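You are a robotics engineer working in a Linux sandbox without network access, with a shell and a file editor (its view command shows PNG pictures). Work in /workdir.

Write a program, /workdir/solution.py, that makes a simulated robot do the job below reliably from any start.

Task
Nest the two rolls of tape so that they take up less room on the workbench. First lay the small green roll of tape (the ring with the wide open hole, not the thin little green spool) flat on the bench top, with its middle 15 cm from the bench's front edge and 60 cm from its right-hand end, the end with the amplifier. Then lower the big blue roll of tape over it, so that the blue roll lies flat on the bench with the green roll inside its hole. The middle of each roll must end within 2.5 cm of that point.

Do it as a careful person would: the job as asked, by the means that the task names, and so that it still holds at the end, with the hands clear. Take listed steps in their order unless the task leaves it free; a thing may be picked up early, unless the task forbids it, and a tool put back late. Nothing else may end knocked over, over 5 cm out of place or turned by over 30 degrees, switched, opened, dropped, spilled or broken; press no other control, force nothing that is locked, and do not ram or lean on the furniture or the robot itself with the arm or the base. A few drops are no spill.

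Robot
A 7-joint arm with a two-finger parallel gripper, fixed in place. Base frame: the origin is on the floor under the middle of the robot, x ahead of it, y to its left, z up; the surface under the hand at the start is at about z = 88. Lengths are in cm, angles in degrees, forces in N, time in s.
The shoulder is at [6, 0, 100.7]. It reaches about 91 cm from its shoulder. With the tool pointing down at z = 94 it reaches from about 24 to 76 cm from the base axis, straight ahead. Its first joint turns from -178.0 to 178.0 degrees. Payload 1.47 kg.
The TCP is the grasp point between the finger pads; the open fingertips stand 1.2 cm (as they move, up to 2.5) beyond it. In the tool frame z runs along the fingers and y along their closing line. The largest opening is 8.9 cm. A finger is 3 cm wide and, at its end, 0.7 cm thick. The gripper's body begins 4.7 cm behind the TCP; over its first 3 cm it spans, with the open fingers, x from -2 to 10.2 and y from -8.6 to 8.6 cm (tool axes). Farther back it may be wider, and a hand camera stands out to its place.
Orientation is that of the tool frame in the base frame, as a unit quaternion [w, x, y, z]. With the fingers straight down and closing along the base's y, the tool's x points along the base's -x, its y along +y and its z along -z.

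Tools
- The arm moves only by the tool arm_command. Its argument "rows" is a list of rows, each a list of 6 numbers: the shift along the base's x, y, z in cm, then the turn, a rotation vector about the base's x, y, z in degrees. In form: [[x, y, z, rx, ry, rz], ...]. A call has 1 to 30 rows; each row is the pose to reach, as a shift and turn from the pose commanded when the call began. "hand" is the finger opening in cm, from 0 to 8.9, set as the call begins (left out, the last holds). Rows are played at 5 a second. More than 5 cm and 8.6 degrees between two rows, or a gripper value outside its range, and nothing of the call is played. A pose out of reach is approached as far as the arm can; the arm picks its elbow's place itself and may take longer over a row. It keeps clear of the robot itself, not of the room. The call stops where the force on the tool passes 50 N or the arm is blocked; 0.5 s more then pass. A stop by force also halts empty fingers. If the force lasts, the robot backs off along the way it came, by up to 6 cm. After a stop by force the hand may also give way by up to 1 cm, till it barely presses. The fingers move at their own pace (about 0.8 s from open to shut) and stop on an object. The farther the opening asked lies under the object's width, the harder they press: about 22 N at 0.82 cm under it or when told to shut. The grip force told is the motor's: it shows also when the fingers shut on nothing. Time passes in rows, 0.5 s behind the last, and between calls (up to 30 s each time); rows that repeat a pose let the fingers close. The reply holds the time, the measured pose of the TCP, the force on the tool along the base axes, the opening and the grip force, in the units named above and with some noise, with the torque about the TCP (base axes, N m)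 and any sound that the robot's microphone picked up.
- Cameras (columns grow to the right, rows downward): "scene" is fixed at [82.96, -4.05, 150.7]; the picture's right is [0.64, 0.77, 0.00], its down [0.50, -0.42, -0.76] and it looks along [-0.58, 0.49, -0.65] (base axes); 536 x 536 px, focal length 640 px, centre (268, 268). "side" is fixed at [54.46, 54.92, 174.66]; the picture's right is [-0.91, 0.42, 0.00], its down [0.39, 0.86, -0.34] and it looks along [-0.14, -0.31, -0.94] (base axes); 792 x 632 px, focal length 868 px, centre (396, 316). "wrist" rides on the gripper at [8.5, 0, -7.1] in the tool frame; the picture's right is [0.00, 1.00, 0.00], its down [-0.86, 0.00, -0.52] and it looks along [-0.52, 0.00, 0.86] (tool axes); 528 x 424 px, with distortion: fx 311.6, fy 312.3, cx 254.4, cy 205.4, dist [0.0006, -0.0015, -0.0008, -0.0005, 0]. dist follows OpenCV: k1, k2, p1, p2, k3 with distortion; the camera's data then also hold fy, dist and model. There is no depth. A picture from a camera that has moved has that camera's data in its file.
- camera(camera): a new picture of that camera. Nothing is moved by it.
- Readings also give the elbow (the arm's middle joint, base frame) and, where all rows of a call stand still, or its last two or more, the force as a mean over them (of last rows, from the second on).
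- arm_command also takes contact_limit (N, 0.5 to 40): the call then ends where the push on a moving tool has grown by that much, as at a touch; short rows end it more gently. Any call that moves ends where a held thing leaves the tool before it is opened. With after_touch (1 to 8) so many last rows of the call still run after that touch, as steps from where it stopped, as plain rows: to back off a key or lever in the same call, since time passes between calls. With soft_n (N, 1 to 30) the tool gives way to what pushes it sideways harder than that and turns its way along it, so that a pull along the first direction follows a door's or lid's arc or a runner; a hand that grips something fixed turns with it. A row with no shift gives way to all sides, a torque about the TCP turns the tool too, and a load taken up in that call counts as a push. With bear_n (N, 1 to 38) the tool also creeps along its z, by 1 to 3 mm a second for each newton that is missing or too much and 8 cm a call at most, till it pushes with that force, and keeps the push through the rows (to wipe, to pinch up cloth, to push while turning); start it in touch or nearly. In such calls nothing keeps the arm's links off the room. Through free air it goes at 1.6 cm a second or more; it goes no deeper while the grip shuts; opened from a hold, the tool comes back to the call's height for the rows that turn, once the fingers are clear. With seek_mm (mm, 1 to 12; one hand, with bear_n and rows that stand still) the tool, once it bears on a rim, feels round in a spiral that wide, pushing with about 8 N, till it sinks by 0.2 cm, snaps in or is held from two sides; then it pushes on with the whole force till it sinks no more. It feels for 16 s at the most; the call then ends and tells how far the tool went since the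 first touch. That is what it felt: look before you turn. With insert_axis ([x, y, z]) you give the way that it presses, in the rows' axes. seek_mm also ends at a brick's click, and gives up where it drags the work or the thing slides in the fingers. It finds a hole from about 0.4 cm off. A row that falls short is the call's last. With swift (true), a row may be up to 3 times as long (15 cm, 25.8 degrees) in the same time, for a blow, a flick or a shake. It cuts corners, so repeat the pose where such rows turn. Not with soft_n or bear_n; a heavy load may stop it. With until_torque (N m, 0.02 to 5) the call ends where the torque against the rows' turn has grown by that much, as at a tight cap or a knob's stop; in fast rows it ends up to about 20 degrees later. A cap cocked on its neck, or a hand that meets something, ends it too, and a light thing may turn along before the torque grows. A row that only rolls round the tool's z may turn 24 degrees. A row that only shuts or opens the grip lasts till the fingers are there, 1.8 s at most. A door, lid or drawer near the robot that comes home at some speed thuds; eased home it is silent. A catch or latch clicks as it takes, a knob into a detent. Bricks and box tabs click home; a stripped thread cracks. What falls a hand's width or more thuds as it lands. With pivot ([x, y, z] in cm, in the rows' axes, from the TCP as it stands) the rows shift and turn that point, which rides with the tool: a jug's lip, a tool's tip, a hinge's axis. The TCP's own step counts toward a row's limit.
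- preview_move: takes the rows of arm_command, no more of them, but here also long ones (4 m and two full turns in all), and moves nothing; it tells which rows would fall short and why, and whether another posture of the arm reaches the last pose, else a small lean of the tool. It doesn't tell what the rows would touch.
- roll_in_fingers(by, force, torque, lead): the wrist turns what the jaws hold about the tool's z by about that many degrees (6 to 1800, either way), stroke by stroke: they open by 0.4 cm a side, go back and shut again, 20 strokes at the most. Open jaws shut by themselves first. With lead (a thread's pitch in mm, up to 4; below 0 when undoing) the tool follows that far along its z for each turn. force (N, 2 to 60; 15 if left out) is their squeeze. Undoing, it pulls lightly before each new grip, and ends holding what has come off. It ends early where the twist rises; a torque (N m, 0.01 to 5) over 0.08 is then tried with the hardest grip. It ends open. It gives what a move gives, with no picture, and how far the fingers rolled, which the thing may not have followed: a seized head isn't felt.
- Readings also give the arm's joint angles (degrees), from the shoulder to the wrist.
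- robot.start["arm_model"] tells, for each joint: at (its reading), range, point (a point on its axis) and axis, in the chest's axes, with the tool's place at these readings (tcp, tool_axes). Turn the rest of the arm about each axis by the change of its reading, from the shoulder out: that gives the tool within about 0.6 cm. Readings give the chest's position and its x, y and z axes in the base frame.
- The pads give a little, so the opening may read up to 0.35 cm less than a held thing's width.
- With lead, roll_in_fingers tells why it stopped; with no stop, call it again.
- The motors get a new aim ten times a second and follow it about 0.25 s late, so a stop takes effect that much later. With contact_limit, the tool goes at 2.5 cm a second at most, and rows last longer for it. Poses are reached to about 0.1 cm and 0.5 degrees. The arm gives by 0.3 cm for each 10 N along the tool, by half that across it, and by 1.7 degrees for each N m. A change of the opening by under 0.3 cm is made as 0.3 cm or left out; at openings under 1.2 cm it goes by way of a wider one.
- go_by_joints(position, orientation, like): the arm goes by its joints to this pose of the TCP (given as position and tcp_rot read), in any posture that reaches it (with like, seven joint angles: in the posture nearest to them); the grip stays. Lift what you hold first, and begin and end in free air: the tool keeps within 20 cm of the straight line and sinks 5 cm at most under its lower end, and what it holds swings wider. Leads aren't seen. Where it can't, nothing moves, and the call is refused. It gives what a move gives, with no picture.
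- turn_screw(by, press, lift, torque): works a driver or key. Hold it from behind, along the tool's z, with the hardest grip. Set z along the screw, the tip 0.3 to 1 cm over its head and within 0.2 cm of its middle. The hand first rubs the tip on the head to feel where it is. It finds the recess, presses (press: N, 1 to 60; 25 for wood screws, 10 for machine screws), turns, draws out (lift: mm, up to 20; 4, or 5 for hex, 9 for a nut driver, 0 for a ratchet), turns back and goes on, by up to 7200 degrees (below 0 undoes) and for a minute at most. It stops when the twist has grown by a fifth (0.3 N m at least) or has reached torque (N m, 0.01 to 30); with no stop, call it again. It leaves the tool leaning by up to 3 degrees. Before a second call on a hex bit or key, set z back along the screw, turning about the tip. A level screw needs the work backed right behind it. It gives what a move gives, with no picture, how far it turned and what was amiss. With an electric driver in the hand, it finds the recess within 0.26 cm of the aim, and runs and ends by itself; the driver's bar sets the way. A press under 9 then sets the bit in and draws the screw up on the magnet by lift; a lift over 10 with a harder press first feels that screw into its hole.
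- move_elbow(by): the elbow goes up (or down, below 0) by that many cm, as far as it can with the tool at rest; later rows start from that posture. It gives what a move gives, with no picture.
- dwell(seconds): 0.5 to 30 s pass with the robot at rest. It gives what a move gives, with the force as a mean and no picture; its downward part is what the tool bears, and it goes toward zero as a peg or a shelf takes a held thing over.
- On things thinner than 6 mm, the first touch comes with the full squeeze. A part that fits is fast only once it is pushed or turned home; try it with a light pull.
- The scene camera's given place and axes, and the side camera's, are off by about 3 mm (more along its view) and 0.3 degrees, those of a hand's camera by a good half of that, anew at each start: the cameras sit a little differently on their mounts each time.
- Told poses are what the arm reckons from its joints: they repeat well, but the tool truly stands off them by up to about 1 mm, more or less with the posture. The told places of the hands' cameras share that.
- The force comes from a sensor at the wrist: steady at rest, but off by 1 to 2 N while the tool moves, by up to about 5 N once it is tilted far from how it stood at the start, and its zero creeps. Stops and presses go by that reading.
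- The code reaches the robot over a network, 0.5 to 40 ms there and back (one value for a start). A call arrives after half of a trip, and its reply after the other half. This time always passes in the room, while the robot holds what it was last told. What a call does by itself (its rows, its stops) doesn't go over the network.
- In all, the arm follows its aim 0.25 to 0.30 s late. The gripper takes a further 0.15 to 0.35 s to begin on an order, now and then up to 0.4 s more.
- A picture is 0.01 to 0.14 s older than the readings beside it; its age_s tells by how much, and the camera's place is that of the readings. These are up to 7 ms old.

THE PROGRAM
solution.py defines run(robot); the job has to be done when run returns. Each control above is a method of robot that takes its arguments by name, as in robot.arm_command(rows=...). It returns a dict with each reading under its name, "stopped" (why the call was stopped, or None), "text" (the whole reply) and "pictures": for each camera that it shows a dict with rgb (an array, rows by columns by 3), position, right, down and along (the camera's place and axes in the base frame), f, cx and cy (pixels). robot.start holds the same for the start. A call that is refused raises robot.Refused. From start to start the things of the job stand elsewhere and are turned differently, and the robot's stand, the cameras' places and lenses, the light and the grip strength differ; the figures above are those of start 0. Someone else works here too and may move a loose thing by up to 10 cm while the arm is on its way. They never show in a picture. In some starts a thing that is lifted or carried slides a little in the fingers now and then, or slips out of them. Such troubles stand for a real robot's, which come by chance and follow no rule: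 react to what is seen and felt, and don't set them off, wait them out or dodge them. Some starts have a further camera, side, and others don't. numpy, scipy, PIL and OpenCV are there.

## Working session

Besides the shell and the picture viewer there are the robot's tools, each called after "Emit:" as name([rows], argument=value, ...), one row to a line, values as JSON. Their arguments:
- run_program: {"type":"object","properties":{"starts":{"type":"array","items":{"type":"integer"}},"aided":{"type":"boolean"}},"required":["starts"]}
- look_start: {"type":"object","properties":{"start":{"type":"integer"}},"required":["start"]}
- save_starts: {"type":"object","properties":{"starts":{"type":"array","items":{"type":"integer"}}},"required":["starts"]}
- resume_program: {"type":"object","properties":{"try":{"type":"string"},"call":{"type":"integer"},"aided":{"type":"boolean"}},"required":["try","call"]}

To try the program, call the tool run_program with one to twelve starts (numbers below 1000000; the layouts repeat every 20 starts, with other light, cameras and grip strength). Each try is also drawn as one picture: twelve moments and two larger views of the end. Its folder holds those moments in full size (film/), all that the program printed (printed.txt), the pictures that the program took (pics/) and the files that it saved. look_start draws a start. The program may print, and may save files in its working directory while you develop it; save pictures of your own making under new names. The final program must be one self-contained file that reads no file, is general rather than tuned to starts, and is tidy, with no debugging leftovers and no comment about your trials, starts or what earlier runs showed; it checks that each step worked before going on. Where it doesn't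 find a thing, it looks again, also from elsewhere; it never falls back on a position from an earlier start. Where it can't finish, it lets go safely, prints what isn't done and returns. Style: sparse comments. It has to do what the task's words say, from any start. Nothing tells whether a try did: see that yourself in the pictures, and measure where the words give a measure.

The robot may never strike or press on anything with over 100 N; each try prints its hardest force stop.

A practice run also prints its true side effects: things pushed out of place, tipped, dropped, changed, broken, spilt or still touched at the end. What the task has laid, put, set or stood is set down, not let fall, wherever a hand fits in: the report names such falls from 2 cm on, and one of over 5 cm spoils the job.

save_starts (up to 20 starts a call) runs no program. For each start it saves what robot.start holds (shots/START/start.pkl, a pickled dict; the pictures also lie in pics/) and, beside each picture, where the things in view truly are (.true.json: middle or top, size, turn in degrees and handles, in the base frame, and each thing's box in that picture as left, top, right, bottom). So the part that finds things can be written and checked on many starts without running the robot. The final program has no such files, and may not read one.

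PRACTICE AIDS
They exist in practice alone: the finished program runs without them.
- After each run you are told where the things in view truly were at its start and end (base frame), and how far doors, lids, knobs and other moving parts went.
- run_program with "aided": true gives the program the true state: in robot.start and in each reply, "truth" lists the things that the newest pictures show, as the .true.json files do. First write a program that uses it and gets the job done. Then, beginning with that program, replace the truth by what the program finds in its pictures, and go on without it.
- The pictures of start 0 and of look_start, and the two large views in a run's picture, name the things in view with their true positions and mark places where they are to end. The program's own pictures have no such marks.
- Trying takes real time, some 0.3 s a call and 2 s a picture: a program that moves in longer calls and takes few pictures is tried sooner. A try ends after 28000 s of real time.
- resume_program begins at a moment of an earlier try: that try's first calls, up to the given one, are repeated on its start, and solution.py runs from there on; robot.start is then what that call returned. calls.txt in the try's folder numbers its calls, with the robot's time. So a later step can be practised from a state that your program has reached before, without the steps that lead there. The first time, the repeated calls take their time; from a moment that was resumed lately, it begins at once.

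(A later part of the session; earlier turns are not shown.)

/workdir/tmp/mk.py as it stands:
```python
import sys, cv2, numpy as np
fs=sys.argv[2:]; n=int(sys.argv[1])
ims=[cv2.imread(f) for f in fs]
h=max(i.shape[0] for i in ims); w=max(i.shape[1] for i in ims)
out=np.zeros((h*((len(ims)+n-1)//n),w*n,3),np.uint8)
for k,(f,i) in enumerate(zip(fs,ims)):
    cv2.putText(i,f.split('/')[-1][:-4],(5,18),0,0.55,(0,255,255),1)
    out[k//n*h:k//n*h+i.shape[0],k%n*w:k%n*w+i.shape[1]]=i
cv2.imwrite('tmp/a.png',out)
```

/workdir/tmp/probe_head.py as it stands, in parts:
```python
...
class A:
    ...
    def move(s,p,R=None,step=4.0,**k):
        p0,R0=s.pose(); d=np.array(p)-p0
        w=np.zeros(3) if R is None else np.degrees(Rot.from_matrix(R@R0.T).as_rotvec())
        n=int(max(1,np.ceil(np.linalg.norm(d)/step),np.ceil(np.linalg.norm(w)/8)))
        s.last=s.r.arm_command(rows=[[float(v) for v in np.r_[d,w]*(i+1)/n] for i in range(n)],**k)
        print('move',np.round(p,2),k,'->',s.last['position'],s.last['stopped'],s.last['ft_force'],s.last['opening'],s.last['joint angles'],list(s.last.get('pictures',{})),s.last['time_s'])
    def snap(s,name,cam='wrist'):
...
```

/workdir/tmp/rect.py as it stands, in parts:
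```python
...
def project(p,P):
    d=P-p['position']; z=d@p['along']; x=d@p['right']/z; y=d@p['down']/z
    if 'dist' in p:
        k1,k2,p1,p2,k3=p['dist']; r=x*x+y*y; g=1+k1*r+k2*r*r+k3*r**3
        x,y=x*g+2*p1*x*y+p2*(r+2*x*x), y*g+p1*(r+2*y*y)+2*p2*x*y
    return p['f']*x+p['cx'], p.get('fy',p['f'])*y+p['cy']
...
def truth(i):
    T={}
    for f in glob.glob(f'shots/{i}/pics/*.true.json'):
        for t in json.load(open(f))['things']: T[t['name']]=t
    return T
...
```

View /workdir/tmp/a.png

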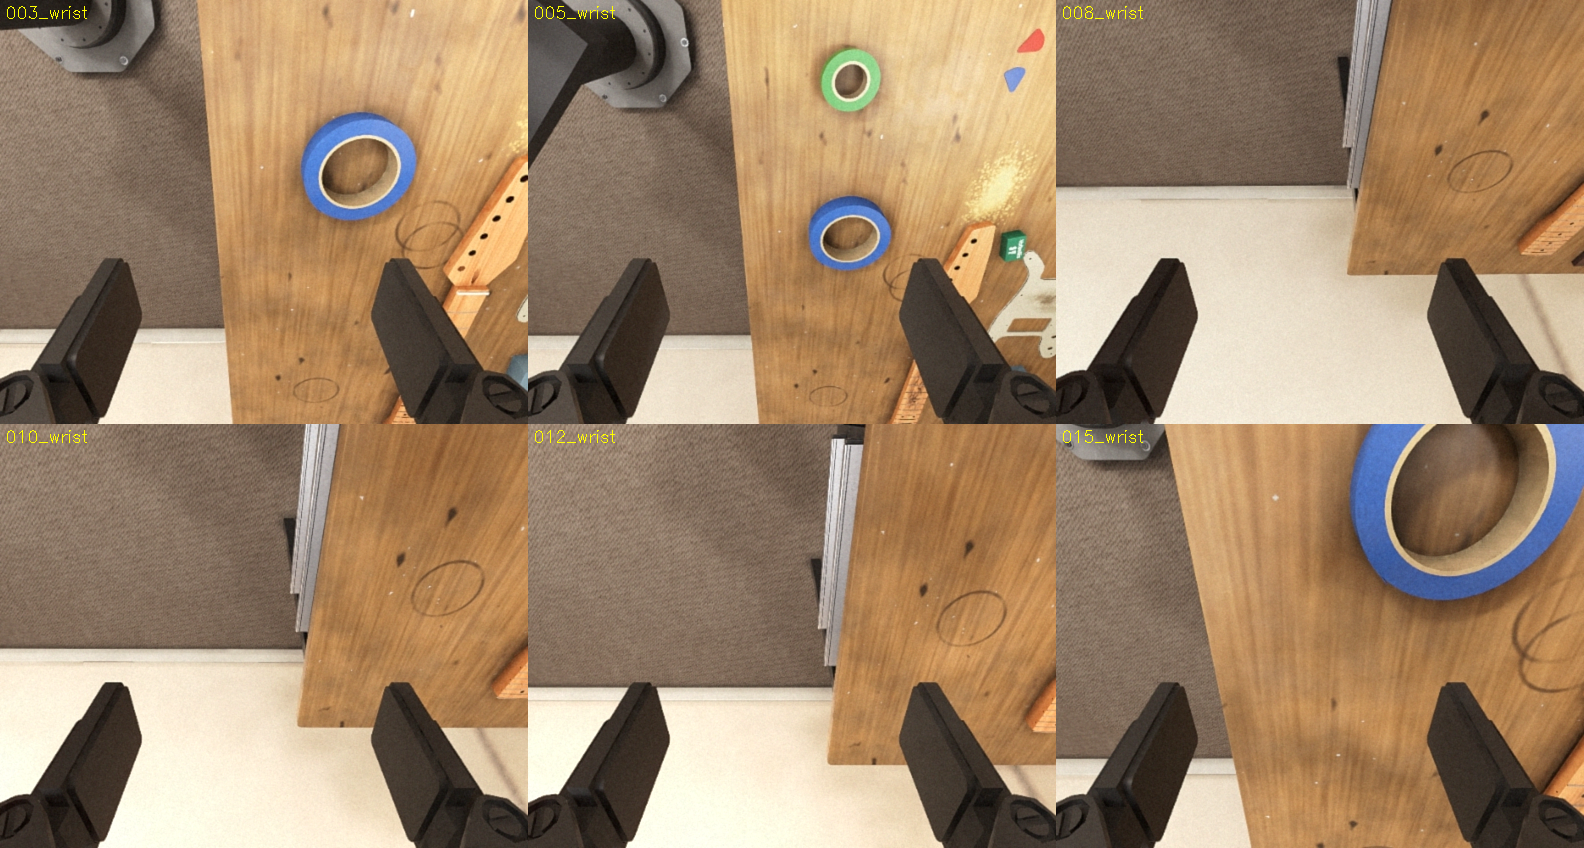

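Emit:
run_program(starts=[1])

```text
start 1: the program ran to its end; ended at 46 s after 44 calls; force stops 0; side effects: none; picture: runs/004_start1/film.png
truly, at the start (base frame, cm): insulating tape middle [26.9, 51.7, 88.9], turned -173.0 degrees; workbench top top [72.5, 45.6, 88.0], turned -45.0 degrees; masking tape middle [39.7, 37.2, 89.2], turned 137.0 degrees
truly, at the end (base frame, cm): insulating tape middle [26.9, 51.7, 88.9], turned -173.0 degrees; workbench top top [72.5, 45.6, 88.0], turned -45.0 degrees; masking tape middle [39.7, 37.2, 89.2], turned 137.0 degrees; spare guitar neck middle [83.9, 19.0, 89.0], turned -45.0 degrees; green nine-volt battery middle [68.0, 43.8, 88.8], turned -30.0 degrees; white scratchplate middle [86.4, 41.2, 88.1], turned -45.0 degrees; battery test key middle [68.4, 55.0, 90.9], slid to -0.0 (shut 0.0, open 0.2); blue plectrum middle [46.0, 54.4, 88.1], turned 55.0 degrees; wire offcut middle [52.4, 58.1, 88.2], turned -5.0 degrees; battery tester middle [67.2, 58.7, 89.3], turned -45.0 degrees
truly, parts that move: top bench drawer slides from 0 (shut) to 360 (open) mm: 0 at the start, 0 to 0 on the way, 0 at the end; battery test key slides from 0 (shut) to 2 (open) mm: -0 at the start, -0 to -0 on the way, -0 at the end; second bench drawer slides from 0 (shut) to 360 (open) mm: 0 at the start, 0 to 0 on the way, 0 at the end
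's line, as far along as the tool got [-0.4, 0.0, 0.4] 6.21 [14.8, 20.8, 1.0, 101.1, -0.9, 58.3, -118.7] [] 25.4
TOUCH 6.2 [59.99, 15.01, 90.06] [0.01, 0.05, 0.31] 6.21
move [60 15 93] {} -> [59.89, 14.93, 92.95] None [0.1, -0.1, -0.5] 6.21 [14.3, 18.8, 1.4, 99.0, -0.4, 62.2, -119.1] [] 27.2
move [60 15 93] {'hand': 4.5} -> [60.04, 15.04, 93.04] None [0.0, 0.0, 0.1] 4.47 [14.3, 19.1, 1.4, 98.5, -0.4, 62.4, -119.0] [] 28.5
move [60.  15.  91.2] {} -> [60.03, 14.97, 91.22] None [-0.2, 0.1, 0.1] 4.47 [14.2, 19.8, 1.5, 100.6, -0.6, 59.3, -119.2] [] 29.2
move [60.  15.  88.5] {'contact_limit': 2} -> [60.05, 15.04, 90.33] stopped in row 10: the force on the tool changed by as much as was asked; the commanded pose now lies on the row's line, as far along as the tool got [-0.3, 0.0, 0.5] 4.47 [14.2, 20.5, 1.6, 101.1, -0.6, 58.2, -119.1] [] 31.7
TOUCH 4.5 [60.06, 15.04, 90.33] [-0.29, -0.01, 0.39] 4.47
move [60 15 93] {} -> [59.9, 14.92, 92.93] None [-0.2, 0.2, -0.1] 4.47 [13.9, 18.7, 1.7, 99.1, -0.6, 62.0, -119.2] [] 33.5
move [60 15 93] {'hand': 3.0} -> [60.05, 15.03, 93.04] None [0.0, 0.2, 0.0] 2.99 [14.0, 19.0, 1.8, 98.7, -0.6, 62.2, -119.2] [] 34.8
move [60.  15.  91.2] {} -> [60.01, 15.04, 91.24] None [-0.5, 0.4, -0.2] 2.99 [14.1, 20.3, 1.8, 99.6, -1.1, 60.5, -118.8] [] 35.5
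move [60.  15.  88.5] {'contact_limit': 2} -> [60.01, 15.0, 90.49] stopped in row 9: the force on the tool changed by as much as was asked; the commanded pose now lies on the row's line, as far along as the tool got [-0.3, -0.1, 0.3] 2.96 [14.0, 20.8, 1.9, 100.3, -1.1, 59.4, -118.8] [] 37.8
TOUCH 3.0 [60.02, 15.01, 90.49] [-0.25, -0.11, 0.23] 2.99
move [60 15 93] {} -> [59.93, 15.01, 92.91] None [-0.2, -0.2, 0.0] 2.99 [13.6, 18.8, 2.1, 99.1, -0.6, 61.9, -119.0] [] 39.6
move [60 15 93] {'hand': 1.8} -> [60.07, 15.02, 93.09] None [-0.2, 0.2, 0.0] 1.8 [13.6, 18.9, 2.1, 98.7, -0.6, 62.1, -119.0] [] 40.9
move [60.  15.  91.2] {} -> [60.05, 14.95, 91.22] None [-0.1, 0.0, 0.1] 1.8 [13.7, 20.3, 2.1, 99.8, -1.0, 60.2, -118.7] [] 41.7
move [60.  15.  88.5] {'contact_limit': 2} -> [60.01, 15.0, 90.51] stopped in row 9: the force on the tool changed by as much as was asked; the commanded pose now lies on the row's line, as far along as the tool got [-0.4, -0.1, 0.7] 1.77 [13.6, 20.7, 2.2, 100.4, -1.1, 59.2, -118.6] [] 43.9
TOUCH 1.8 [60.02, 15.0, 90.51] [-0.37, -0.01, 0.49] 1.8
move [60 15 93] {} -> [59.91, 15.03, 92.94] None [-0.2, -0.1, -0.3] 1.8 [13.3, 18.7, 2.5, 99.2, -0.7, 61.9, -118.9] [] 45.7
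```

```bash
cd /workdir; grep TOUCH runs/004_start1/printed.txt; ls runs/004_start1/pics/*wrist.png; python3 tmp/mk.py 3 $(ls runs/004_start1/pics/*wrist.png | sed -n '2p;4p;6p;8p;10p;12p')
```

```text
TOUCH 8.9 [59.99, 15.02, 89.2] [-0.15, -0.03, 0.45] 8.87
TOUCH 7.5 [60.03, 15.01, 89.72] [0.06, -0.05, 0.75] 7.48
TOUCH 6.2 [59.99, 15.01, 90.06] [0.01, 0.05, 0.31] 6.21
TOUCH 4.5 [60.06, 15.04, 90.33] [-0.29, -0.01, 0.39] 4.47
TOUCH 3.0 [60.02, 15.01, 90.49] [-0.25, -0.11, 0.23] 2.99
TOUCH 1.8 [60.02, 15.0, 90.51] [-0.37, -0.01, 0.49] 1.8
runs/004_start1/pics/000_wrist.png
runs/004_start1/pics/005_wrist.png
runs/004_start1/pics/010_wrist.png
runs/004_start1/pics/013_wrist.png
runs/004_start1/pics/018_wrist.png
runs/004_start1/pics/021_wrist.png
runs/004_start1/pics/026_wrist.png
runs/004_start1/pics/029_wrist.png
runs/004_start1/pics/034_wrist.png
runs/004_start1/pics/037_wrist.png
runs/004_start1/pics/042_wrist.png
runs/004_start1/pics/045_wrist.png
runs/004_start1/pics/050_wrist.png
```

View /workdir/tmp/a.png

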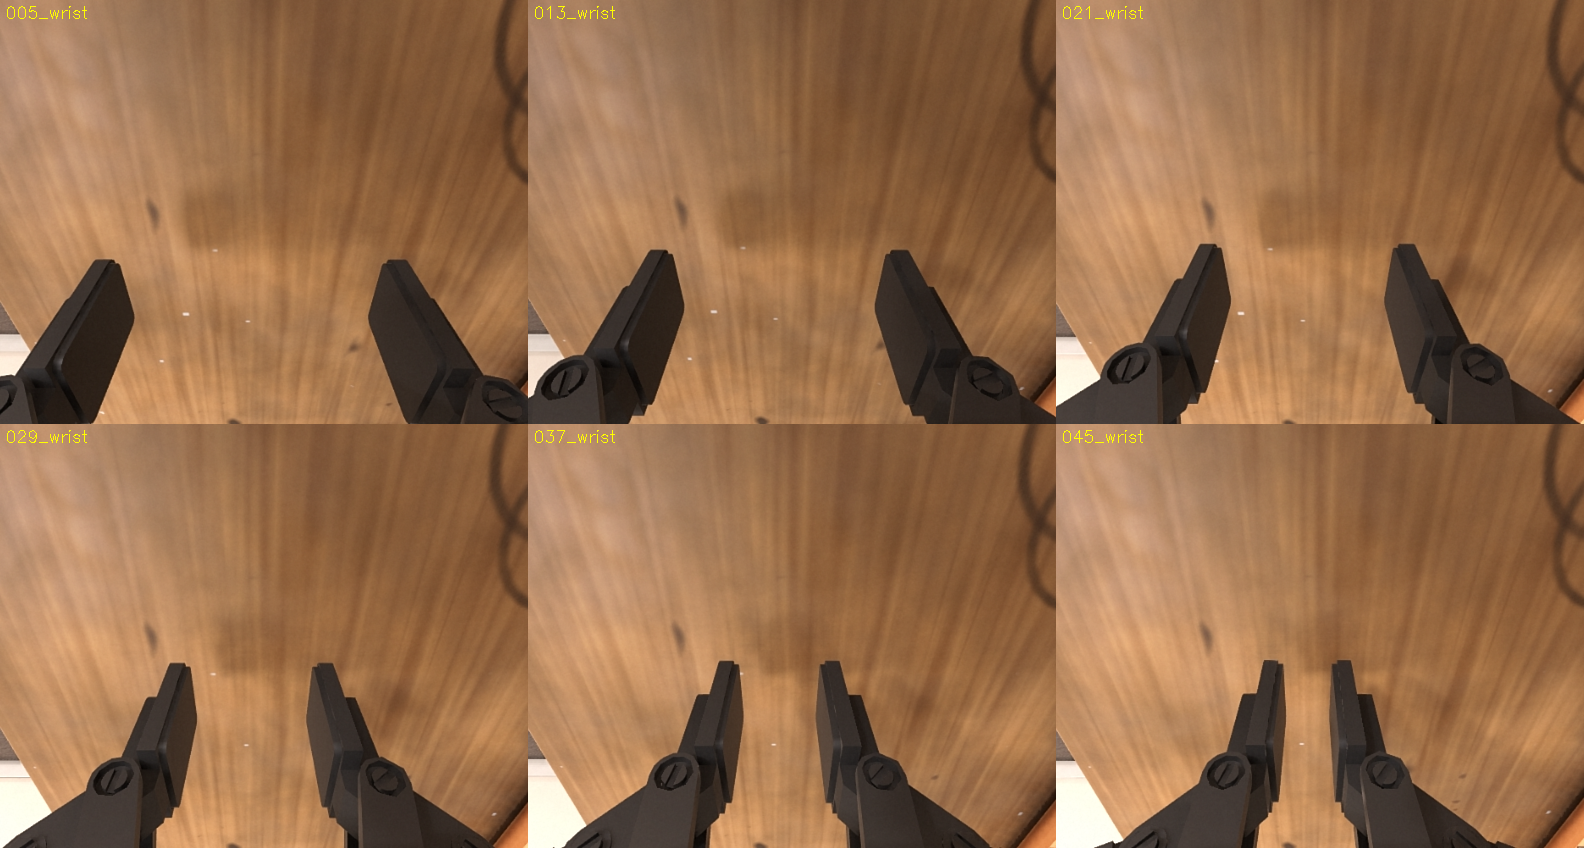

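```bash
cd /workdir; cat > tmp/col.py <<'E'
import sys; sys.path.insert(0,'tmp')
from rect import *
for n,r in [('masking tape',4.85),('insulating tape',2.55)]:
    out=[]
    for i in range(20):
        s=pickle.load(open(f'shots/{i}/start.pkl','rb')); T=truth(i)
        for cam,p in s['pictures'].items():
            t=[t for t in json.load(open(f'shots/{i}/pics/000_{cam}.true.json'))['things'] if t['name']==n and 'box' in t]
            if not t: continue
            a=np.linspace(0,6.28,60); c=T[n]['centre']
            u,v=project(p,np.c_[c[0]+r*np.cos(a),c[1]+r*np.sin(a),a*0+T[n]['foot_top_z'][1]])
            ok=(u>0)&(v>0)&(u<p['rgb'].shape[1]-1)&(v<p['rgb'].shape[0]-1)
            if ok.sum()<50: continue
            m=np.median(p['rgb'][v[ok].round().astype(int),u[ok].round().astype(int)],0)
            out.append((i,cam[:2],*m.astype(int).tolist()))
    o=np.array([x[2:] for x in out],float); R,G,B=o.T
    f=[(B-R)/(B+R),(B-G)/(B+G)] if r>4 else [(G-R)/(G+R),(G-B)/(G+B)]
    for k in f:
        j=np.argsort(k); print(n,[(out[q],round(k[q],2)) for q in list(j[:5])+list(j[-2:])])
E
python3 tmp/col.py
```

```text
masking tape [((17, 'sc', 100, 123, 178), np.float64(0.28)), ((1, 'sc', 115, 146, 213), np.float64(0.3)), ((6, 'wr', 112, 145, 210), np.float64(0.3)), ((9, 'sc', 116, 158, 230), np.float64(0.33)), ((16, 'sc', 84, 112, 168), np.float64(0.33)), ((11, 'si', 53, 83, 153), np.float64(0.49)), ((13, 'si', 49, 77, 146), np.float64(0.5))]
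masking tape [((17, 'sc', 100, 123, 178), np.float64(0.18)), ((6, 'wr', 112, 145, 210), np.float64(0.18)), ((9, 'sc', 116, 158, 230), np.float64(0.19)), ((1, 'sc', 115, 146, 213), np.float64(0.19)), ((0, 'si', 110, 154, 230), np.float64(0.2)), ((11, 'si', 53, 83, 153), np.float64(0.3)), ((13, 'si', 49, 77, 146), np.float64(0.31))]
insulating tape [((15, 'sc', 141, 142, 81), np.float64(0.0)), ((7, 'wr', 128, 172, 109), np.float64(0.15)), ((18, 'sc', 145, 199, 136), np.float64(0.16)), ((0, 'wr', 169, 235, 169), np.float64(0.16)), ((19, 'sc', 147, 206, 134), np.float64(0.17)), ((11, 'sc', 81, 160, 86), np.float64(0.33)), ((13, 'si', 56, 111, 60), np.float64(0.33))]
insulating tape [((0, 'wr', 169, 235, 169), np.float64(0.16)), ((18, 'sc', 145, 199, 136), np.float64(0.19)), ((3, 'wr', 132, 205, 139), np.float64(0.19)), ((1, 'sc', 117, 181, 122), np.float64(0.19)), ((13, 'sc', 115, 169, 112), np.float64(0.2)), ((16, 'sc', 103, 158, 79), np.float64(0.33)), ((17, 'si', 61, 111, 54), np.float64(0.35))]
```

```bash
cd /workdir; cat > solution.py <<'E'
"""Lay the green roll of tape at its place on the bench and lower the blue roll over it."""
from collections import namedtuple

import cv2
import numpy as np
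from scipy.ndimage import map_coordinates, uniform_filter1d
from scipy.optimize import least_squares
from scipy.spatial.transform import Rotation

FROM_FRONT, FROM_END, TOLERANCE = 15.0, 60.0, 2.5
BENCH_Z = 88.0

# Radii of the tape, of the card core and of the hole; then the height.
Roll = namedtuple("Roll", "name outer core hole height")
GREEN = Roll("green", 3.1, 2.0, 1.7, 1.9)
BLUE = Roll("blue", 5.6, 4.1, 3.8, 2.5)
PLAY = BLUE.hole - GREEN.outer
WALL = (BLUE.outer + BLUE.hole) / 2 - 0.15

SHOULDER = np.array([6.0, 0.0, 100.7])
ARM_LENGTH, HAND_LENGTH, WRIST_OFFSET = 64.9, 24.7, 7.6
WIDE, NARROW = 8.9, 4.4
HOVER, CARRY = 8.0, 3.3
UP = np.array([0.0, 0.0, 1.0])


class Unfinished(Exception):
    pass


def unit(v):
    return v / np.linalg.norm(v)


def heading(degrees):
    return np.array([np.cos(np.radians(degrees)), np.sin(np.radians(degrees)), 0.0])


def azimuth(v):
    return float(np.degrees(np.arctan2(v[1], v[0])))


def wrap(degrees):
    return (degrees + 180.0) % 360.0 - 180.0


def apart(a, b):
    return float(np.hypot(a[0] - b[0], a[1] - b[1]))


def at_height(point, z):
    return np.array([point[0], point[1], z])


# ---------------------------------------------------------------- pictures

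class View:
    """A picture with its camera."""

    def __init__(self, picture):
        self.rgb = np.asarray(picture["rgb"], np.float32)
        self.eye = np.asarray(picture["position"], float)
        self.axes = np.array([picture[k] for k in ("right", "down", "along")], float)
        self.focal = picture["f"], picture.get("fy", picture["f"])
        self.centre = picture["cx"], picture["cy"]
        self.dist = picture.get("dist", np.zeros(5))

    def sample(self, image, points):
        """The image's values at points in the room; NaN where they are out of view."""
        local = (points - self.eye) @ self.axes.T
        depth = np.maximum(local[..., 2], 1e-3)
        x, y = (np.clip(local[..., i] / depth, -2, 2) for i in (0, 1))
        k1, k2, p1, p2, k3 = self.dist
        r = x * x + y * y
        gain = 1 + r * (k1 + r * (k2 + r * k3))
        col = self.focal[0] * (x * gain + 2 * p1 * x * y + p2 * (r + 2 * x * x)) + self.centre[0]
        row = self.focal[1] * (y * gain + p1 * (r + 2 * y * y) + 2 * p2 * x * y) + self.centre[1]
        values = map_coordinates(image, [row, col], order=1, cval=np.nan)
        return np.where(local[..., 2] > 1.0, values, np.nan)

    def onto_plane(self, points, origin, normal):
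        """Slide points along their lines of sight onto a plane."""
        rays = points - self.eye
        return self.eye + rays * (((origin - self.eye) @ normal) / (rays @ normal))[..., None]

    def tint(self, roll):
        """Where the roll's colour is, and a linear measure of it for placing edges."""
        r, g, b = cv2.split(cv2.GaussianBlur(self.rgb, (0, 0), 0.7))
        if roll is BLUE:
            mask, strength = (b > 1.3 * r + 4) & (b > 1.15 * g + 2), b - r
        else:
            mask, strength = (g > 1.1 * r + 3) & (g > 1.12 * b + 3), g - r
        return mask.astype(np.float32), strength

    def woodiness(self):
        r, _, b = cv2.split(cv2.GaussianBlur(self.rgb, (0, 0), 0.7))
        return (r - b) / (r + b + 30)


class Sighting:
    """A roll's pose: the middle of its upper face, and its axis."""

    def __init__(self, roll, top, axis):
        self.roll, self.top, self.axis = roll, top, axis
        self.middle = top - axis * roll.height / 2
        self.bottom = top - axis * roll.height
        self.tilt = float(np.degrees(np.arccos(np.clip(axis[2], -1, 1))))


def ring_candidates(view, roll, mask, near, span):
    """Best matches of the roll's upper face in the level plane through near."""
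    cell = 0.2 if span < 30 else 0.4
    half = int((roll.outer + 1.5) / cell)
    radius = np.hypot(*np.mgrid[-half:half + 1, -half:half + 1]) * cell
    face = (radius > roll.core) & (radius < roll.outer)
    hole = radius < roll.core - 0.2
    around = (radius > roll.outer + 0.3) & (radius < roll.outer + 1.5)
    kernel = face / face.sum() - hole / hole.sum() - 0.5 * around / around.sum()
    steps = np.arange(-span - roll.outer, span + roll.outer, cell)
    grid = near + np.stack(np.broadcast_arrays(steps[:, None], steps[None, :], 0.0), -1)
    plan = np.nan_to_num(view.sample(mask, grid)).astype(np.float32)
    score = cv2.filter2D(plan, -1, kernel.astype(np.float32), borderType=cv2.BORDER_CONSTANT)
    score[np.linalg.norm(grid - near, axis=-1) > span] = 0
    for _ in range(3):
        best = np.unravel_index(score.argmax(), score.shape)
        if score[best] < 0.15:
            return
        yield grid[best]
        score[np.linalg.norm(grid - grid[best], axis=-1) < roll.core] = 0


def spokes(axis, count=90):
    a = unit(np.cross([0.0, 1.0, 0.0], axis))
    turn = np.linspace(0, 2 * np.pi, count, endpoint=False)[:, None]
    return np.cos(turn) * a + np.sin(turn) * np.cross(axis, a)


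def rim_points(view, mask, strength, centres, outward, radius, sense, window):
    """Colour edges on spokes near a circle; sense is 1 where the colour lies outside it."""
    steps = np.linspace(-window - 0.3, window + 0.3, 61)
    pitch = steps[1] - steps[0]
    gap = max(2, int(round(0.2 / pitch)))
    lines = centres[:, None] + outward[:, None] * (radius + sense * steps)[None, :, None]
    inside, level = view.sample(mask, lines), view.sample(strength, lines)
    found, which = [], []
    for i in range(len(lines)):
        rises = np.flatnonzero((inside[i, :-1] < 0.5) & (inside[i, 1:] >= 0.5))
        rises = rises[(rises >= gap) & (rises < len(steps) - gap - 1)]
        if not len(rises):
            continue
        k = rises[np.abs(steps[rises]).argmin()]
        part = level[i, k - gap:k + gap + 2]
        if not part[-1] - part[0] > 12:
            continue
        share = np.clip((part - part[0]) / (part[-1] - part[0]), 0, 1)
        step = steps[k + gap + 1] - np.sum(share[1:] + share[:-1]) / 2 * pitch
        found.append(centres[i] + outward[i] * (radius + sense * step))
        which.append(i)
    return np.reshape(found, (-1, 3)), np.array(which, int)


def fit_ring(view, roll, mask, strength, top, axis, level):
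    """Fit the core's rim and the roll's outline; level keeps the height and the axis as given."""
    def pose(p):
        if level:
            return np.array([p[0], p[1], top[2]]), axis
        return p[:3], unit(np.array([p[3], p[4], 1.0]))

    def misses(p, points, drops, radii):
        middle, normal = pose(p)
        centres = middle - drops[:, None] * normal
        return np.linalg.norm(view.onto_plane(points, centres, normal) - centres, axis=1) - radii

    first = top[:2] if level else np.r_[top, axis[:2] / axis[2]]
    p = first
    for window in (1.1, 0.8, 0.5, 0.3, 0.3):
        middle, normal = pose(p)
        outward = spokes(normal)
        facing = outward @ (view.eye - middle) > roll.outer
        drop = np.where(facing, roll.height, 0.0)
        core, _ = rim_points(view, mask, strength, middle + 0 * outward, outward, roll.core, 1, window)
        outline, which = rim_points(view, mask, strength, middle - drop[:, None] * normal, outward,
                                    roll.outer, -1, window)
        if len(core) < 20:
            return None
        data = (np.vstack([core, outline]), np.r_[np.zeros(len(core)), drop[which]],
                np.r_[np.full(len(core), roll.core), np.full(len(outline), roll.outer)])
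        p = least_squares(lambda q: np.r_[misses(q, *data), 0.02 * (q - first)], p,
                          loss="cauchy", f_scale=window / 6, max_nfev=25).x
    middle, normal = pose(p)
    close = np.abs(misses(p, *data)) < 0.06 + np.linalg.norm(middle - view.eye) / view.focal[0]
    seen = Sighting(roll, middle, normal)
    seen.core_share = close[:len(core)].sum() / len(outward)
    seen.share = close.sum() / (2 * len(outward))
    return seen


def find_ring(view, roll, near, span, axis=UP, level=False, share=0.5):
    """The roll whose upper face lies within span of near, or None."""
    mask, strength = view.tint(roll)
    best = None
    for guess in ring_candidates(view, roll, mask, near, span):
        seen = fit_ring(view, roll, mask, strength, guess, axis, level)
        if seen and seen.core_share >= share and (best is None or seen.share > best.share):
            best = seen
            if best.share > 0.75:
                break
    return best


def wood_borders(view, origin, inward, across, along):
    """Points where the bench's wood begins, on lines that run inward."""
    side = np.cross(inward, UP)
    depth = np.arange(*across, 0.1)
    grid = origin + np.arange(*along, 0.5)[:, None, None] * side + depth[None, :, None] * inward
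    wood = view.sample(view.woodiness(), grid)
    known = uniform_filter1d(np.isfinite(wood).astype(float), 41, axis=1, mode="constant") > 0.999
    wood = np.nan_to_num(wood)
    mean = uniform_filter1d(wood, 15, axis=1)
    after, before = np.roll(mean, -8, 1), np.roll(mean, 8, 1)
    rise = np.where(known & (before < 0.7 * after), after - before, 0)
    slope = np.gradient(uniform_filter1d(wood, 3, axis=1), axis=1)
    points = []
    for i in np.flatnonzero(rise.max(1) > 0.08):
        k = np.flatnonzero(rise[i] > max(0.08, 0.5 * rise[i].max()))[0]
        k += rise[i, k:k + 15].argmax()
        points.append(grid[i, k - 6 + slope[i, k - 6:k + 7].argmax()])
    return np.reshape(points, (-1, 3))


def straight_edge(points, inward, slack, length):
    """The best supported line whose normal is within slack degrees of inward: normal and points."""
    if len(points) < 2 * length:
        return None
    best = np.zeros(len(points), bool)
    for turn in np.arange(-slack, slack + 0.1, 0.5):
        offsets = points @ heading(azimuth(inward) + turn)
        together = np.abs(offsets[:, None] - offsets) < 0.35
        row = together[together.sum(1).argmax()]
        if row.sum() > best.sum():
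            best = row
    if best.sum() < 2 * length:
        return None
    points = points[best]
    normal = np.r_[np.linalg.svd((points - points.mean(0))[:, :2], full_matrices=False)[2][1], 0.0]
    return normal * np.sign(normal @ inward), points


# ---------------------------------------------------------------- the arm

def tool_axes(yaw, lean=0.0):
    """Fingers down, the camera's side toward yaw; lean swings the fingertips toward that side."""
    x = heading(yaw) * np.cos(np.radians(lean)) + UP * np.sin(np.radians(lean))
    y = heading(yaw - 90)
    return np.column_stack([x, y, np.cross(x, y)])


def bearing(point):
    return azimuth(point - SHOULDER)


def spare_reach(point, yaw=0.0, lean=0.0):
    z = tool_axes(yaw, lean)[:, 2]
    arm = point - HAND_LENGTH * z - SHOULDER
    return ARM_LENGTH - np.hypot(arm @ z, np.linalg.norm(np.cross(arm, z)) - WRIST_OFFSET)


def tip_length(opening, lean=0.0):
    """How far the fingertips stand below the TCP."""
    length = np.interp(opening, [1.8, 3.0, 4.5, 6.2, 7.5, 8.9], [2.51, 2.47, 2.33, 2.05, 1.72, 1.2])
    return length * np.cos(np.radians(lean)) + 1.5 * abs(np.sin(np.radians(lean)))


class Arm:
    def __init__(self, robot):
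        self.robot = robot
        self.note(robot.start)

    def note(self, reply):
        w, x, y, z = reply["tcp_rot"]
        self.axes = Rotation.from_quat([x, y, z, w]).as_matrix()
        self.position = np.array(reply["position"], float)
        self.opening = reply["opening"]
        self.joints = reply["joint angles"]
        self.yaw = azimuth(self.axes[:, 1]) + 90
        self.lean = float(np.degrees(np.arcsin(self.axes[2, 0])))
        self.stopped = reply.get("stopped")
        print("  arm", reply["time_s"], reply["position"], round(self.yaw), round(self.lean, 1), self.opening, reply["ft_force"], reply["torque"], self.joints, (self.stopped or "")[:90], reply["text"][reply["text"].find("sound"):][:80] if "sound" in reply["text"] else "")  # DEBUG

    def move(self, target, yaw=None, lean=None, speed=18.0, **options):
        """Go in a straight line; False if the move was stopped on the way."""
        start, lean0 = self.position, self.lean
        yaw0 = bearing(start) + wrap(self.yaw - bearing(start))
        yaw = yaw0 if yaw is None else bearing(target) + wrap(yaw - bearing(target))
        lean = lean0 if lean is None else lean
        eased = "contact_limit" not in options
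        rows = max(np.linalg.norm(target - start) / (speed / 5), np.hypot(yaw - yaw0, lean - lean0) / 6)
        count = int(np.ceil(rows + 1e-6)) + eased
        shares = np.arange(1, count + 1) / count
        if eased:
            shares -= 0.05 * np.sin(2 * np.pi * shares)
        for part in np.array_split(shares, (count + 23) // 24):
            rows = []
            for s in part:
                turn = tool_axes(yaw0 + s * (yaw - yaw0), lean0 + s * (lean - lean0)) @ self.axes.T
                rows.append(np.r_[start + s * (target - start) - self.position,
                                  Rotation.from_matrix(turn).as_rotvec(degrees=True)].tolist())
            self.note(self.robot.arm_command(rows=rows, **options))
            if self.stopped:
                return False
        return True

    def shift(self, by, **options):
        return self.move(self.position + by, **options)

    def feel_down(self, z, speed=1.0, limit=2.5, **options):
        """Sink to z at the most; True if something was touched."""
        return not self.move(at_height(self.position, z), speed=speed, contact_limit=limit, **options)

    def grip(self, opening):
        self.note(self.robot.arm_command(rows=[[0.0] * 6] * 2, hand=float(np.clip(opening, 0, WIDE))))

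    def unfold(self, target, yaw):
        """Go to a pose in the plain posture: elbow up, wrist straight."""
        x, y, z, w = Rotation.from_matrix(tool_axes(yaw)).as_quat().tolist()
        plain = [bearing(target), 0, 0, 90, 0, 90, wrap(bearing(target) - yaw)]
        for _ in range(3):
            try:
                self.note(self.robot.go_by_joints(position=target.tolist(), orientation=[w, x, y, z], like=plain))
                if not self.stopped:
                    return
            except self.robot.Refused:
                self.shift(0.3 * (target - self.position) + 3 * UP)
        if not self.move(target, yaw, 0.0):
            raise Unfinished("the arm can't get over the bench")

    def view(self, camera="wrist"):
        return View(self.robot.camera(camera=camera)["pictures"][camera])


# ---------------------------------------------------------------- the job

class Job:
    def __init__(self, robot):
        self.arm = Arm(robot)
        self.fixed = [name for name in robot.start["pictures"] if name != "wrist"]
        self.bench = BENCH_Z      # the top's height as felt
        self.level = BENCH_Z      # the same, as the wrist camera sees it
        self.last = {}
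        self.goal = self.inward = self.right = None

    def top_of(self, roll, point):
        return at_height(point, self.level + roll.height)

    def travel(self, target, yaw, lean=0.0, **options):
        """Move the empty hand, clear of what lies on the bench."""
        arm = self.arm
        if arm.position[2] < self.bench + HOVER - 1:
            arm.move(at_height(arm.position, self.bench + HOVER))
        if not arm.move(target, yaw, lean, **options):
            raise Unfinished("the arm was stopped on its way: %s" % arm.stopped)

    def lookout(self, point, yaw, height):
        """A reachable place for the TCP from which the wrist camera sees the point."""
        place = at_height(point, self.bench + height) + heading(yaw) * 0.4 * (height - HOVER)
        while spare_reach(place) < 1.0:
            place = place - heading(bearing(place))
        return place

    def look(self, roll, view, near, span):
        seen = find_ring(view, roll, self.top_of(roll, near), span)
        print("look", roll.name, seen and (seen.top.round(2), round(seen.tilt, 1), round(seen.core_share, 2), round(seen.share, 2)))  # DEBUG
        if seen:
            self.last[roll] = seen
        return seen

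    def hints(self, roll, views):
        """Rough places of a roll from the fixed cameras."""
        found = [find_ring(view, roll, self.top_of(roll, SHOULDER), 95, level=True, share=0.4) for view in views]
        return [seen.top for seen in sorted(filter(None, found), key=lambda seen: -seen.share)]

    def locate(self, roll):
        """Find a roll with the wrist camera: where it was, then where the others see it, then all over."""
        def places():
            if roll in self.last:
                yield self.last[roll].top, 20
            for hint in self.hints(roll, [self.arm.view(name) for name in self.fixed]):
                yield hint, 20
            for along in (-20, 0, -40, 20, -60):
                yield self.goal + along * self.right, 30

        for point, height in places():
            yaw = azimuth(-self.right)
            self.travel(self.lookout(point, yaw, height), yaw, hand=WIDE)
            seen = self.look(roll, self.arm.view(), point, 40)
            if seen:
                return seen
        raise Unfinished("the %s roll is nowhere to be seen" % roll.name)

    def survey(self):
        """Measure the bench's front edge and right-hand end, and from them the goal."""
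        arm = self.arm
        views = [View(arm.robot.start["pictures"][name]) for name in self.fixed]
        hints = [hint for roll in (GREEN, BLUE) for hint in self.hints(roll, views)[:1]]
        print("hints", hints)  # DEBUG
        points = [np.mean(hints, 0)] if hints else []
        points += [SHOULDER + 55 * heading(turn) for turn in (45, 15, 75, -15, -45)]
        for point in points:
            yaw = bearing(point) + 85
            arm.unfold(self.lookout(point, yaw, 30), yaw)
            view = arm.view()
            for roll in (GREEN, BLUE):
                seen = self.look(roll, view, point, 45)
                if seen and seen.tilt < 6:
                    self.level = self.bench = seen.bottom[2]
            inward, origin = heading(bearing(point)), at_height(point, self.level)
            front = straight_edge(wood_borders(view, origin, inward, (-45, 10), (-30, 30)), inward, 45, 15)
            if front:
                break
        else:
            raise Unfinished("the bench's front edge wasn't found")

        inward, edge = front
        print("front", azimuth(inward), edge.mean(0) @ inward, len(edge), "level", self.level)  # DEBUG
        for inset, height, lean in ((5, 30, -22), (10, 24, -30), (2, 36, -12), (6, 20, -40)):
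            right = np.cross(inward, UP)
            yaw = azimuth(-right)
            place = at_height(SHOULDER, self.bench + height)
            place += inward * ((edge.mean(0) - place) @ inward + inset)
            while spare_reach(place + right, yaw, lean) > 1.5:
                place += right
            self.travel(place, yaw, lean)
            view = arm.view()
            origin = at_height(place - inset * inward, self.level)
            more = wood_borders(view, origin, inward, (-5, 5), (-10, 45))
            inward, edge = straight_edge(np.vstack([edge, more]), inward, 3, 15) or (inward, edge)
            right = np.cross(inward, UP)
            origin += inward * ((edge.mean(0) - origin) @ inward)
            end = straight_edge(wood_borders(view, origin, -right, (-90, 0), (1, 25)), -right, 3, 8)
            if end:
                corner = origin + right * np.median((end[1] - origin) @ right)
                self.inward, self.right = inward, right
                self.goal = corner + FROM_FRONT * inward - FROM_END * right
                print("end", azimuth(inward), azimuth(end[0]), len(edge), len(end[1]), "corner", corner.round(2), "GOAL", self.goal.round(2))  # DEBUG
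                return
        raise Unfinished("the bench's right-hand end wasn't found")

    def plan_grip(self, seen, refused):
        """Where and how to take a roll: the green one across, the blue one by its wall."""
        other = self.last.get(BLUE if seen.roll is GREEN else GREEN)
        opening = WIDE if seen.roll is GREEN else NARROW
        plans = []
        for turn in range(-40, 150, 10):
            yaw = bearing(seen.middle) + turn
            line = heading(yaw - 90)
            for side in (0,) if seen.roll is GREEN else (-1, 1):
                point = seen.middle + side * WALL * line
                cost = abs(wrap(yaw - azimuth(-self.right))) / 90 + (side > 0)
                cost += 3 * max(0, 1.0 - spare_reach(at_height(point, self.bench + HOVER)))
                cost += sum(4 * max(0, 1 - abs(wrap(yaw - bad)) / 50) for bad in refused)
                if other:
                    room = min(apart(point + s * (opening / 2 + 0.6) * line, other.middle) for s in (-1, 1))
                    cost += 2 * max(0, 4.0 - (room - other.roll.outer))
                plans.append((cost, point, yaw, side))
        return min(plans, key=lambda plan: plan[0])[1:] + (opening,)

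    def pick(self, roll):
        """Take a roll and lift it; True once it hangs in the fingers."""
        arm, refused = self.arm, []
        seen = self.last.get(roll) or self.locate(roll)
        for _ in range(8):
            point, yaw, side, opening = self.plan_grip(seen, refused)
            self.travel(at_height(point, self.bench + HOVER), yaw, hand=opening)
            view = arm.view()
            before, seen = seen, self.look(roll, view, seen.top, 14)
            if seen is None:
                seen = self.locate(roll)
                continue
            if apart(seen.middle, before.middle) > 1.0:
                continue
            point = seen.middle + side * WALL * heading(yaw - 90)
            tips = tip_length(opening)
            arm.move(at_height(point, self.bench + tips + 3.4), yaw, 0.0)
            touched = arm.feel_down(self.bench + tips + 0.7, speed=2.5) or arm.feel_down(self.bench + tips - 0.8)
            if not touched or arm.position[2] - tips > self.bench + 0.7:
                refused.append(yaw)
                continue
            self.bench = arm.position[2] - tips
            width = 2 * roll.outer if roll is GREEN else roll.outer - roll.hole + 0.15
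            clear = 0.25 if roll is GREEN else 1.0
            arm.move(at_height(point, self.bench + tip_length(width) + clear), yaw, 0.0)
            arm.grip(0)
            print("gripped", arm.opening)  # DEBUG
            if abs(arm.opening - width) < 0.6:
                self.rest, self.width = arm.position[2], arm.opening
                self.offset = arm.axes.T @ (seen.top - arm.position)
                self.side = side
                if arm.shift(CARRY * UP, speed=6) and self.holding():
                    return True
            self.let_go(opening)
            return False
        raise Unfinished("the %s roll couldn't be gripped" % roll.name)

    def holding(self):
        return abs(self.arm.opening - self.width) < 0.5

    def let_go(self, opening):
        self.arm.grip(opening)
        self.arm.move(at_height(self.arm.position, self.bench + HOVER), speed=8)

    def in_hand(self, roll, view):
        arm = self.arm
        seen = find_ring(view, roll, arm.position + arm.axes @ self.offset, 3, share=0.35)
        if seen:
            self.offset = arm.axes.T @ (seen.top - arm.position)
        print("in hand", roll.name, seen and (self.offset.round(2), round(seen.tilt, 1), round(seen.core_share, 2), round(seen.share, 2)))  # DEBUG
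        return seen

    def carry(self, roll, target, yaw):
        place = target - tool_axes(yaw) @ self.offset
        return self.arm.move(at_height(place, self.rest + CARRY), yaw, 0.0, speed=10) and self.holding()

    def lay_green(self):
        arm = self.arm
        if not self.pick(GREEN):
            return
        yaw = azimuth(-self.right)
        if self.carry(GREEN, self.goal, yaw):
            seen = self.in_hand(GREEN, arm.view())
            if seen:
                arm.shift(at_height(self.goal - seen.middle, 0))
            arm.feel_down(self.rest + 0.6, speed=2.5) or arm.feel_down(self.rest - 0.6)
        self.let_go(7.5)
        self.look(GREEN, arm.view(), self.goal, 14)

    def lay_blue(self):
        arm = self.arm
        if not self.pick(BLUE):
            return
        yaw = azimuth(-self.right)
        green = self.last[GREEN]
        self.in_hand(BLUE, arm.view())
        if self.carry(BLUE, green.middle, yaw):
            for _ in range(3):
                view = arm.view()
                blue = self.in_hand(BLUE, view)
                green = find_ring(view, GREEN, green.top, 3, level=True, share=0.3)
                print("green below", green and (green.top.round(2), green.core_share, green.share))  # DEBUG
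                miss = at_height(green.middle - blue.bottom, 0)
                print("miss", miss.round(2))  # DEBUG
                arm.shift(miss)
                if np.linalg.norm(miss) < 0.3:
                    break
            arm.feel_down(self.bench + GREEN.height + 0.15 + tip_length(self.width), speed=2)
            arm.view()  # DEBUG
            arm.shift(PLAY * self.side * arm.axes[:, 1], speed=2)
            arm.view()  # DEBUG
            arm.feel_down(self.rest - 0.6)
            arm.view()  # DEBUG
        arm.grip(self.width + 0.7)
        arm.view()  # DEBUG
        arm.shift(2.5 * UP, speed=3)
        self.let_go(WIDE)


def run(robot):
    job = Job(robot)
    job.survey()
    job.lay_green()
    job.lay_blue()
    job.locate(GREEN)
    job.locate(BLUE)
E
cat > tmp/t1.py <<'E'
import sys,time; sys.path.insert(0,'tmp'); sys.path.insert(0,'.')
from rect import truth
import pickle, json, numpy as np
from solution import *
for i in range(20):
    s=pickle.load(open(f'shots/{i}/start.pkl','rb')); T=truth(i); out=[]
    for cam,p in s['pictures'].items():
        v=View(p)
        for roll,n in [(GREEN,'insulating tape'),(BLUE,'masking tape')]:
            t=time.time()
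            r=find_ring(v,roll,at_height(SHOULDER,88+roll.height),95,level=cam!='wrist',share=0.4)
            out.append('%s %s '%(cam[:2],roll.name[0])+('-' if r is None else '%s t%.0f %.2f/%.2f'%((r.middle-T[n]['centre']).round(1),r.tilt,r.core_share,r.share)))
    print(i,' | '.join(out), round(time.time()-t,2))
E
python3 tmp/t1.py
```

```text
0 sc g [ 0.  -0.5  0. ] t0 1.00/0.94 | sc b [-0.  -0.5  0. ] t0 1.00/1.00 | wr g [ 0.3  0.2 -0.1] t2 1.00/1.00 | wr b [0.2 0.1 0. ] t0 1.00/1.00 | si g [ 0.6 -0.2  0. ] t0 1.00/1.00 | si b [ 0.5 -0.3  0. ] t0 1.00/1.00 0.07
1 sc g [-0.   0.1  0. ] t0 1.00/0.98 | sc b [-0.   0.1  0. ] t0 1.00/0.94 | wr g - | wr b - | si g [ 0.1 -0.3  0. ] t0 1.00/0.96 | si b [ 0.1 -0.4  0. ] t0 1.00/1.00 0.06
2 sc g [ 0.1 -0.   0. ] t0 1.00/0.98 | sc b [ 0.1 -0.1  0. ] t0 0.99/0.99 | wr g [ 0.   0.  -0.2] t2 1.00/1.00 | wr b [ 0.4 -0.1 -0.3] t1 1.00/0.99 | si g [-0.1  0.2  0. ] t0 1.00/0.96 | si b [-0.1  0.2  0. ] t0 1.00/1.00 0.06
3 sc g [-0.6 -0.2  0. ] t0 1.00/0.96 | sc b [-0.4 -0.3  0. ] t0 1.00/0.93 | wr g [ 0.2  0.2 -0.6] t1 1.00/1.00 | wr b [ 0.1  0.1 -0.4] t1 1.00/1.00 | si g [ 0.2 -0.3  0. ] t0 1.00/0.97 | si b [ 0.2 -0.3  0. ] t0 1.00/1.00 0.06
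4 sc g [-0.   0.7  0. ] t0 1.00/0.92 | sc b [0.  0.6 0. ] t0 0.78/0.88 | wr g - | wr b - | si g [-0.7 -0.2  0. ] t0 1.00/0.98 | si b [-0.6 -0.3  0. ] t0 1.00/0.99 0.06
5 sc g [0.4 0.  0. ] t0 1.00/0.96 | sc b [ 0.6 -0.1  0. ] t0 0.97/0.98 | wr g [ 0.2 -0.2 -0. ] t2 1.00/0.97 | wr b [ 0.2 -0.4 -0.1] t1 1.00/1.00 | si g [0.2 0.1 0. ] t0 1.00/0.98 | si b [0.1 0.2 0. ] t0 1.00/1.00 0.06
6 sc g [ 0.  -0.3  0. ] t0 1.00/0.99 | sc b [ 0.1 -0.3  0. ] t0 1.00/1.00 | wr g [-0.1  0.1 -0. ] t3 1.00/0.94 | wr b [ 0.   0.1 -0.1] t2 1.00/0.93 | si g [ 0.3 -0.1  0. ] t0 1.00/1.00 | si b - 0.06
7 sc g [ 0.2 -0.3  0. ] t0 1.00/0.98 | sc b [ 0.2 -0.4  0. ] t0 1.00/1.00 | wr g [ 0.9 -0.1 -0.8] t3 1.00/1.00 | wr b [ 1.1 -0.4 -0.7] t2 1.00/0.89 | si g [0.1 0.1 0. ] t0 1.00/1.00 | si b [0.1 0.  0. ] t0 1.00/1.00 0.06
8 sc g [0.2 0.1 0. ] t0 1.00/0.93 | sc b [0.2 0.1 0. ] t0 1.00/1.00 | wr g - | wr b - | si g [-0.4 -0.3  0. ] t0 1.00/0.96 | si b [-0.4 -0.3  0. ] t0 1.00/1.00 0.06
9 sc g [0.6 0.3 0. ] t0 1.00/0.98 | sc b [0.6 0.4 0. ] t0 1.00/1.00 | wr g - | wr b - | si g [-0.4 -0.1  0. ] t0 1.00/0.99 | si b [-0.4 -0.1  0. ] t0 1.00/1.00 0.06
10 sc g [0.3 0.5 0. ] t0 1.00/0.97 | sc b [0.4 0.6 0. ] t0 1.00/0.99 | wr g [ 0.2  0.1 -0.2] t2 1.00/0.95 | wr b [ 0.4 -0.1 -0.3] t1 1.00/1.00 | si g [-0.2 -0.   0. ] t0 1.00/0.86 | si b [-0.2 -0.1  0. ] t0 1.00/1.00 0.06
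11 sc g [-0.  0.  0.] t0 1.00/0.98 | sc b [-0.1  0.1  0. ] t0 1.00/1.00 | wr g - | wr b [ 0.1 -0.1 -0.4] t0 1.00/1.00 | si g [0.  0.2 0. ] t0 1.00/1.00 | si b [0.3 0.1 0. ] t0 1.00/1.00 0.06
12 sc g [-0.1 -0.1  0. ] t0 1.00/0.97 | sc b [ 0.  -0.1  0. ] t0 1.00/0.99 | wr g - | wr b [ 0.2 -0.2 -0.2] t0 1.00/1.00 | si g [0.3 0.  0. ] t0 1.00/0.99 | si b [0.4 0.1 0. ] t0 1.00/1.00 0.06
13 sc g [-0.4 -0.2  0. ] t0 0.98/0.95 | sc b [-0.3 -0.3  0. ] t0 0.93/0.97 | wr g - | wr b [-0.1  0.1  0. ] t1 1.00/1.00 | si g [-0.3  0.1  0. ] t0 1.00/0.88 | si b [-0.3  0.2  0. ] t0 0.86/0.82 0.06
14 sc g [ 0.2 -0.6  0. ] t0 1.00/0.98 | sc b [ 0.1 -0.5  0. ] t0 1.00/0.99 | wr g - | wr b - | si g [-0.  -0.2  0. ] t0 1.00/0.98 | si b [ 0.  -0.2  0. ] t0 1.00/0.99 0.06
15 sc g [ 0.2 -1.   0. ] t0 1.00/0.84 | sc b [ 0.2 -0.6  0. ] t0 1.00/0.88 | wr g - | wr b - | si g [-0.1 -0.   0. ] t0 1.00/1.00 | si b [-0.  -0.1  0. ] t0 1.00/1.00 0.07
16 sc g [ 0.1 -0.3  0. ] t0 0.92/0.75 | sc b [ 0.1 -0.2  0. ] t0 0.68/0.61 | wr g - | wr b - | si g [0.1 0.1 0. ] t0 1.00/0.97 | si b [0.1 0.1 0. ] t0 1.00/1.00 0.06
17 sc g [-0.3 -0.3  0. ] t0 1.00/0.92 | sc b [-0.3 -0.3  0. ] t0 0.90/0.82 | wr g [-0.   0.2 -0.1] t1 1.00/0.97 | wr b [ 0.2 -0.  -0.2] t1 1.00/0.94 | si g [-0.1 -0.3  0. ] t0 1.00/0.94 | si b [-0.1 -0.3  0. ] t0 1.00/1.00 0.06
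18 sc g [-0.4  0.   0. ] t0 1.00/0.98 | sc b [-0.5  0.1  0. ] t0 1.00/1.00 | wr g - | wr b [-0.   0.1  0.1] t1 0.78/0.73 | si g [ 0.2 -0.2  0. ] t0 1.00/0.99 | si b [ 0.1 -0.1  0. ] t0 1.00/0.98 0.06
19 sc g [-0.3 -0.6  0. ] t0 1.00/0.98 | sc b [-0.3 -0.6  0. ] t0 0.94/0.97 | wr g - | wr b [ 0.2  0.3 -0.5] t1 0.58/0.59 | si g [-0.2 -0.1  0. ] t0 1.00/1.00 | si b [-0.1 -0.   0. ] t0 1.00/1.00 0.06
```

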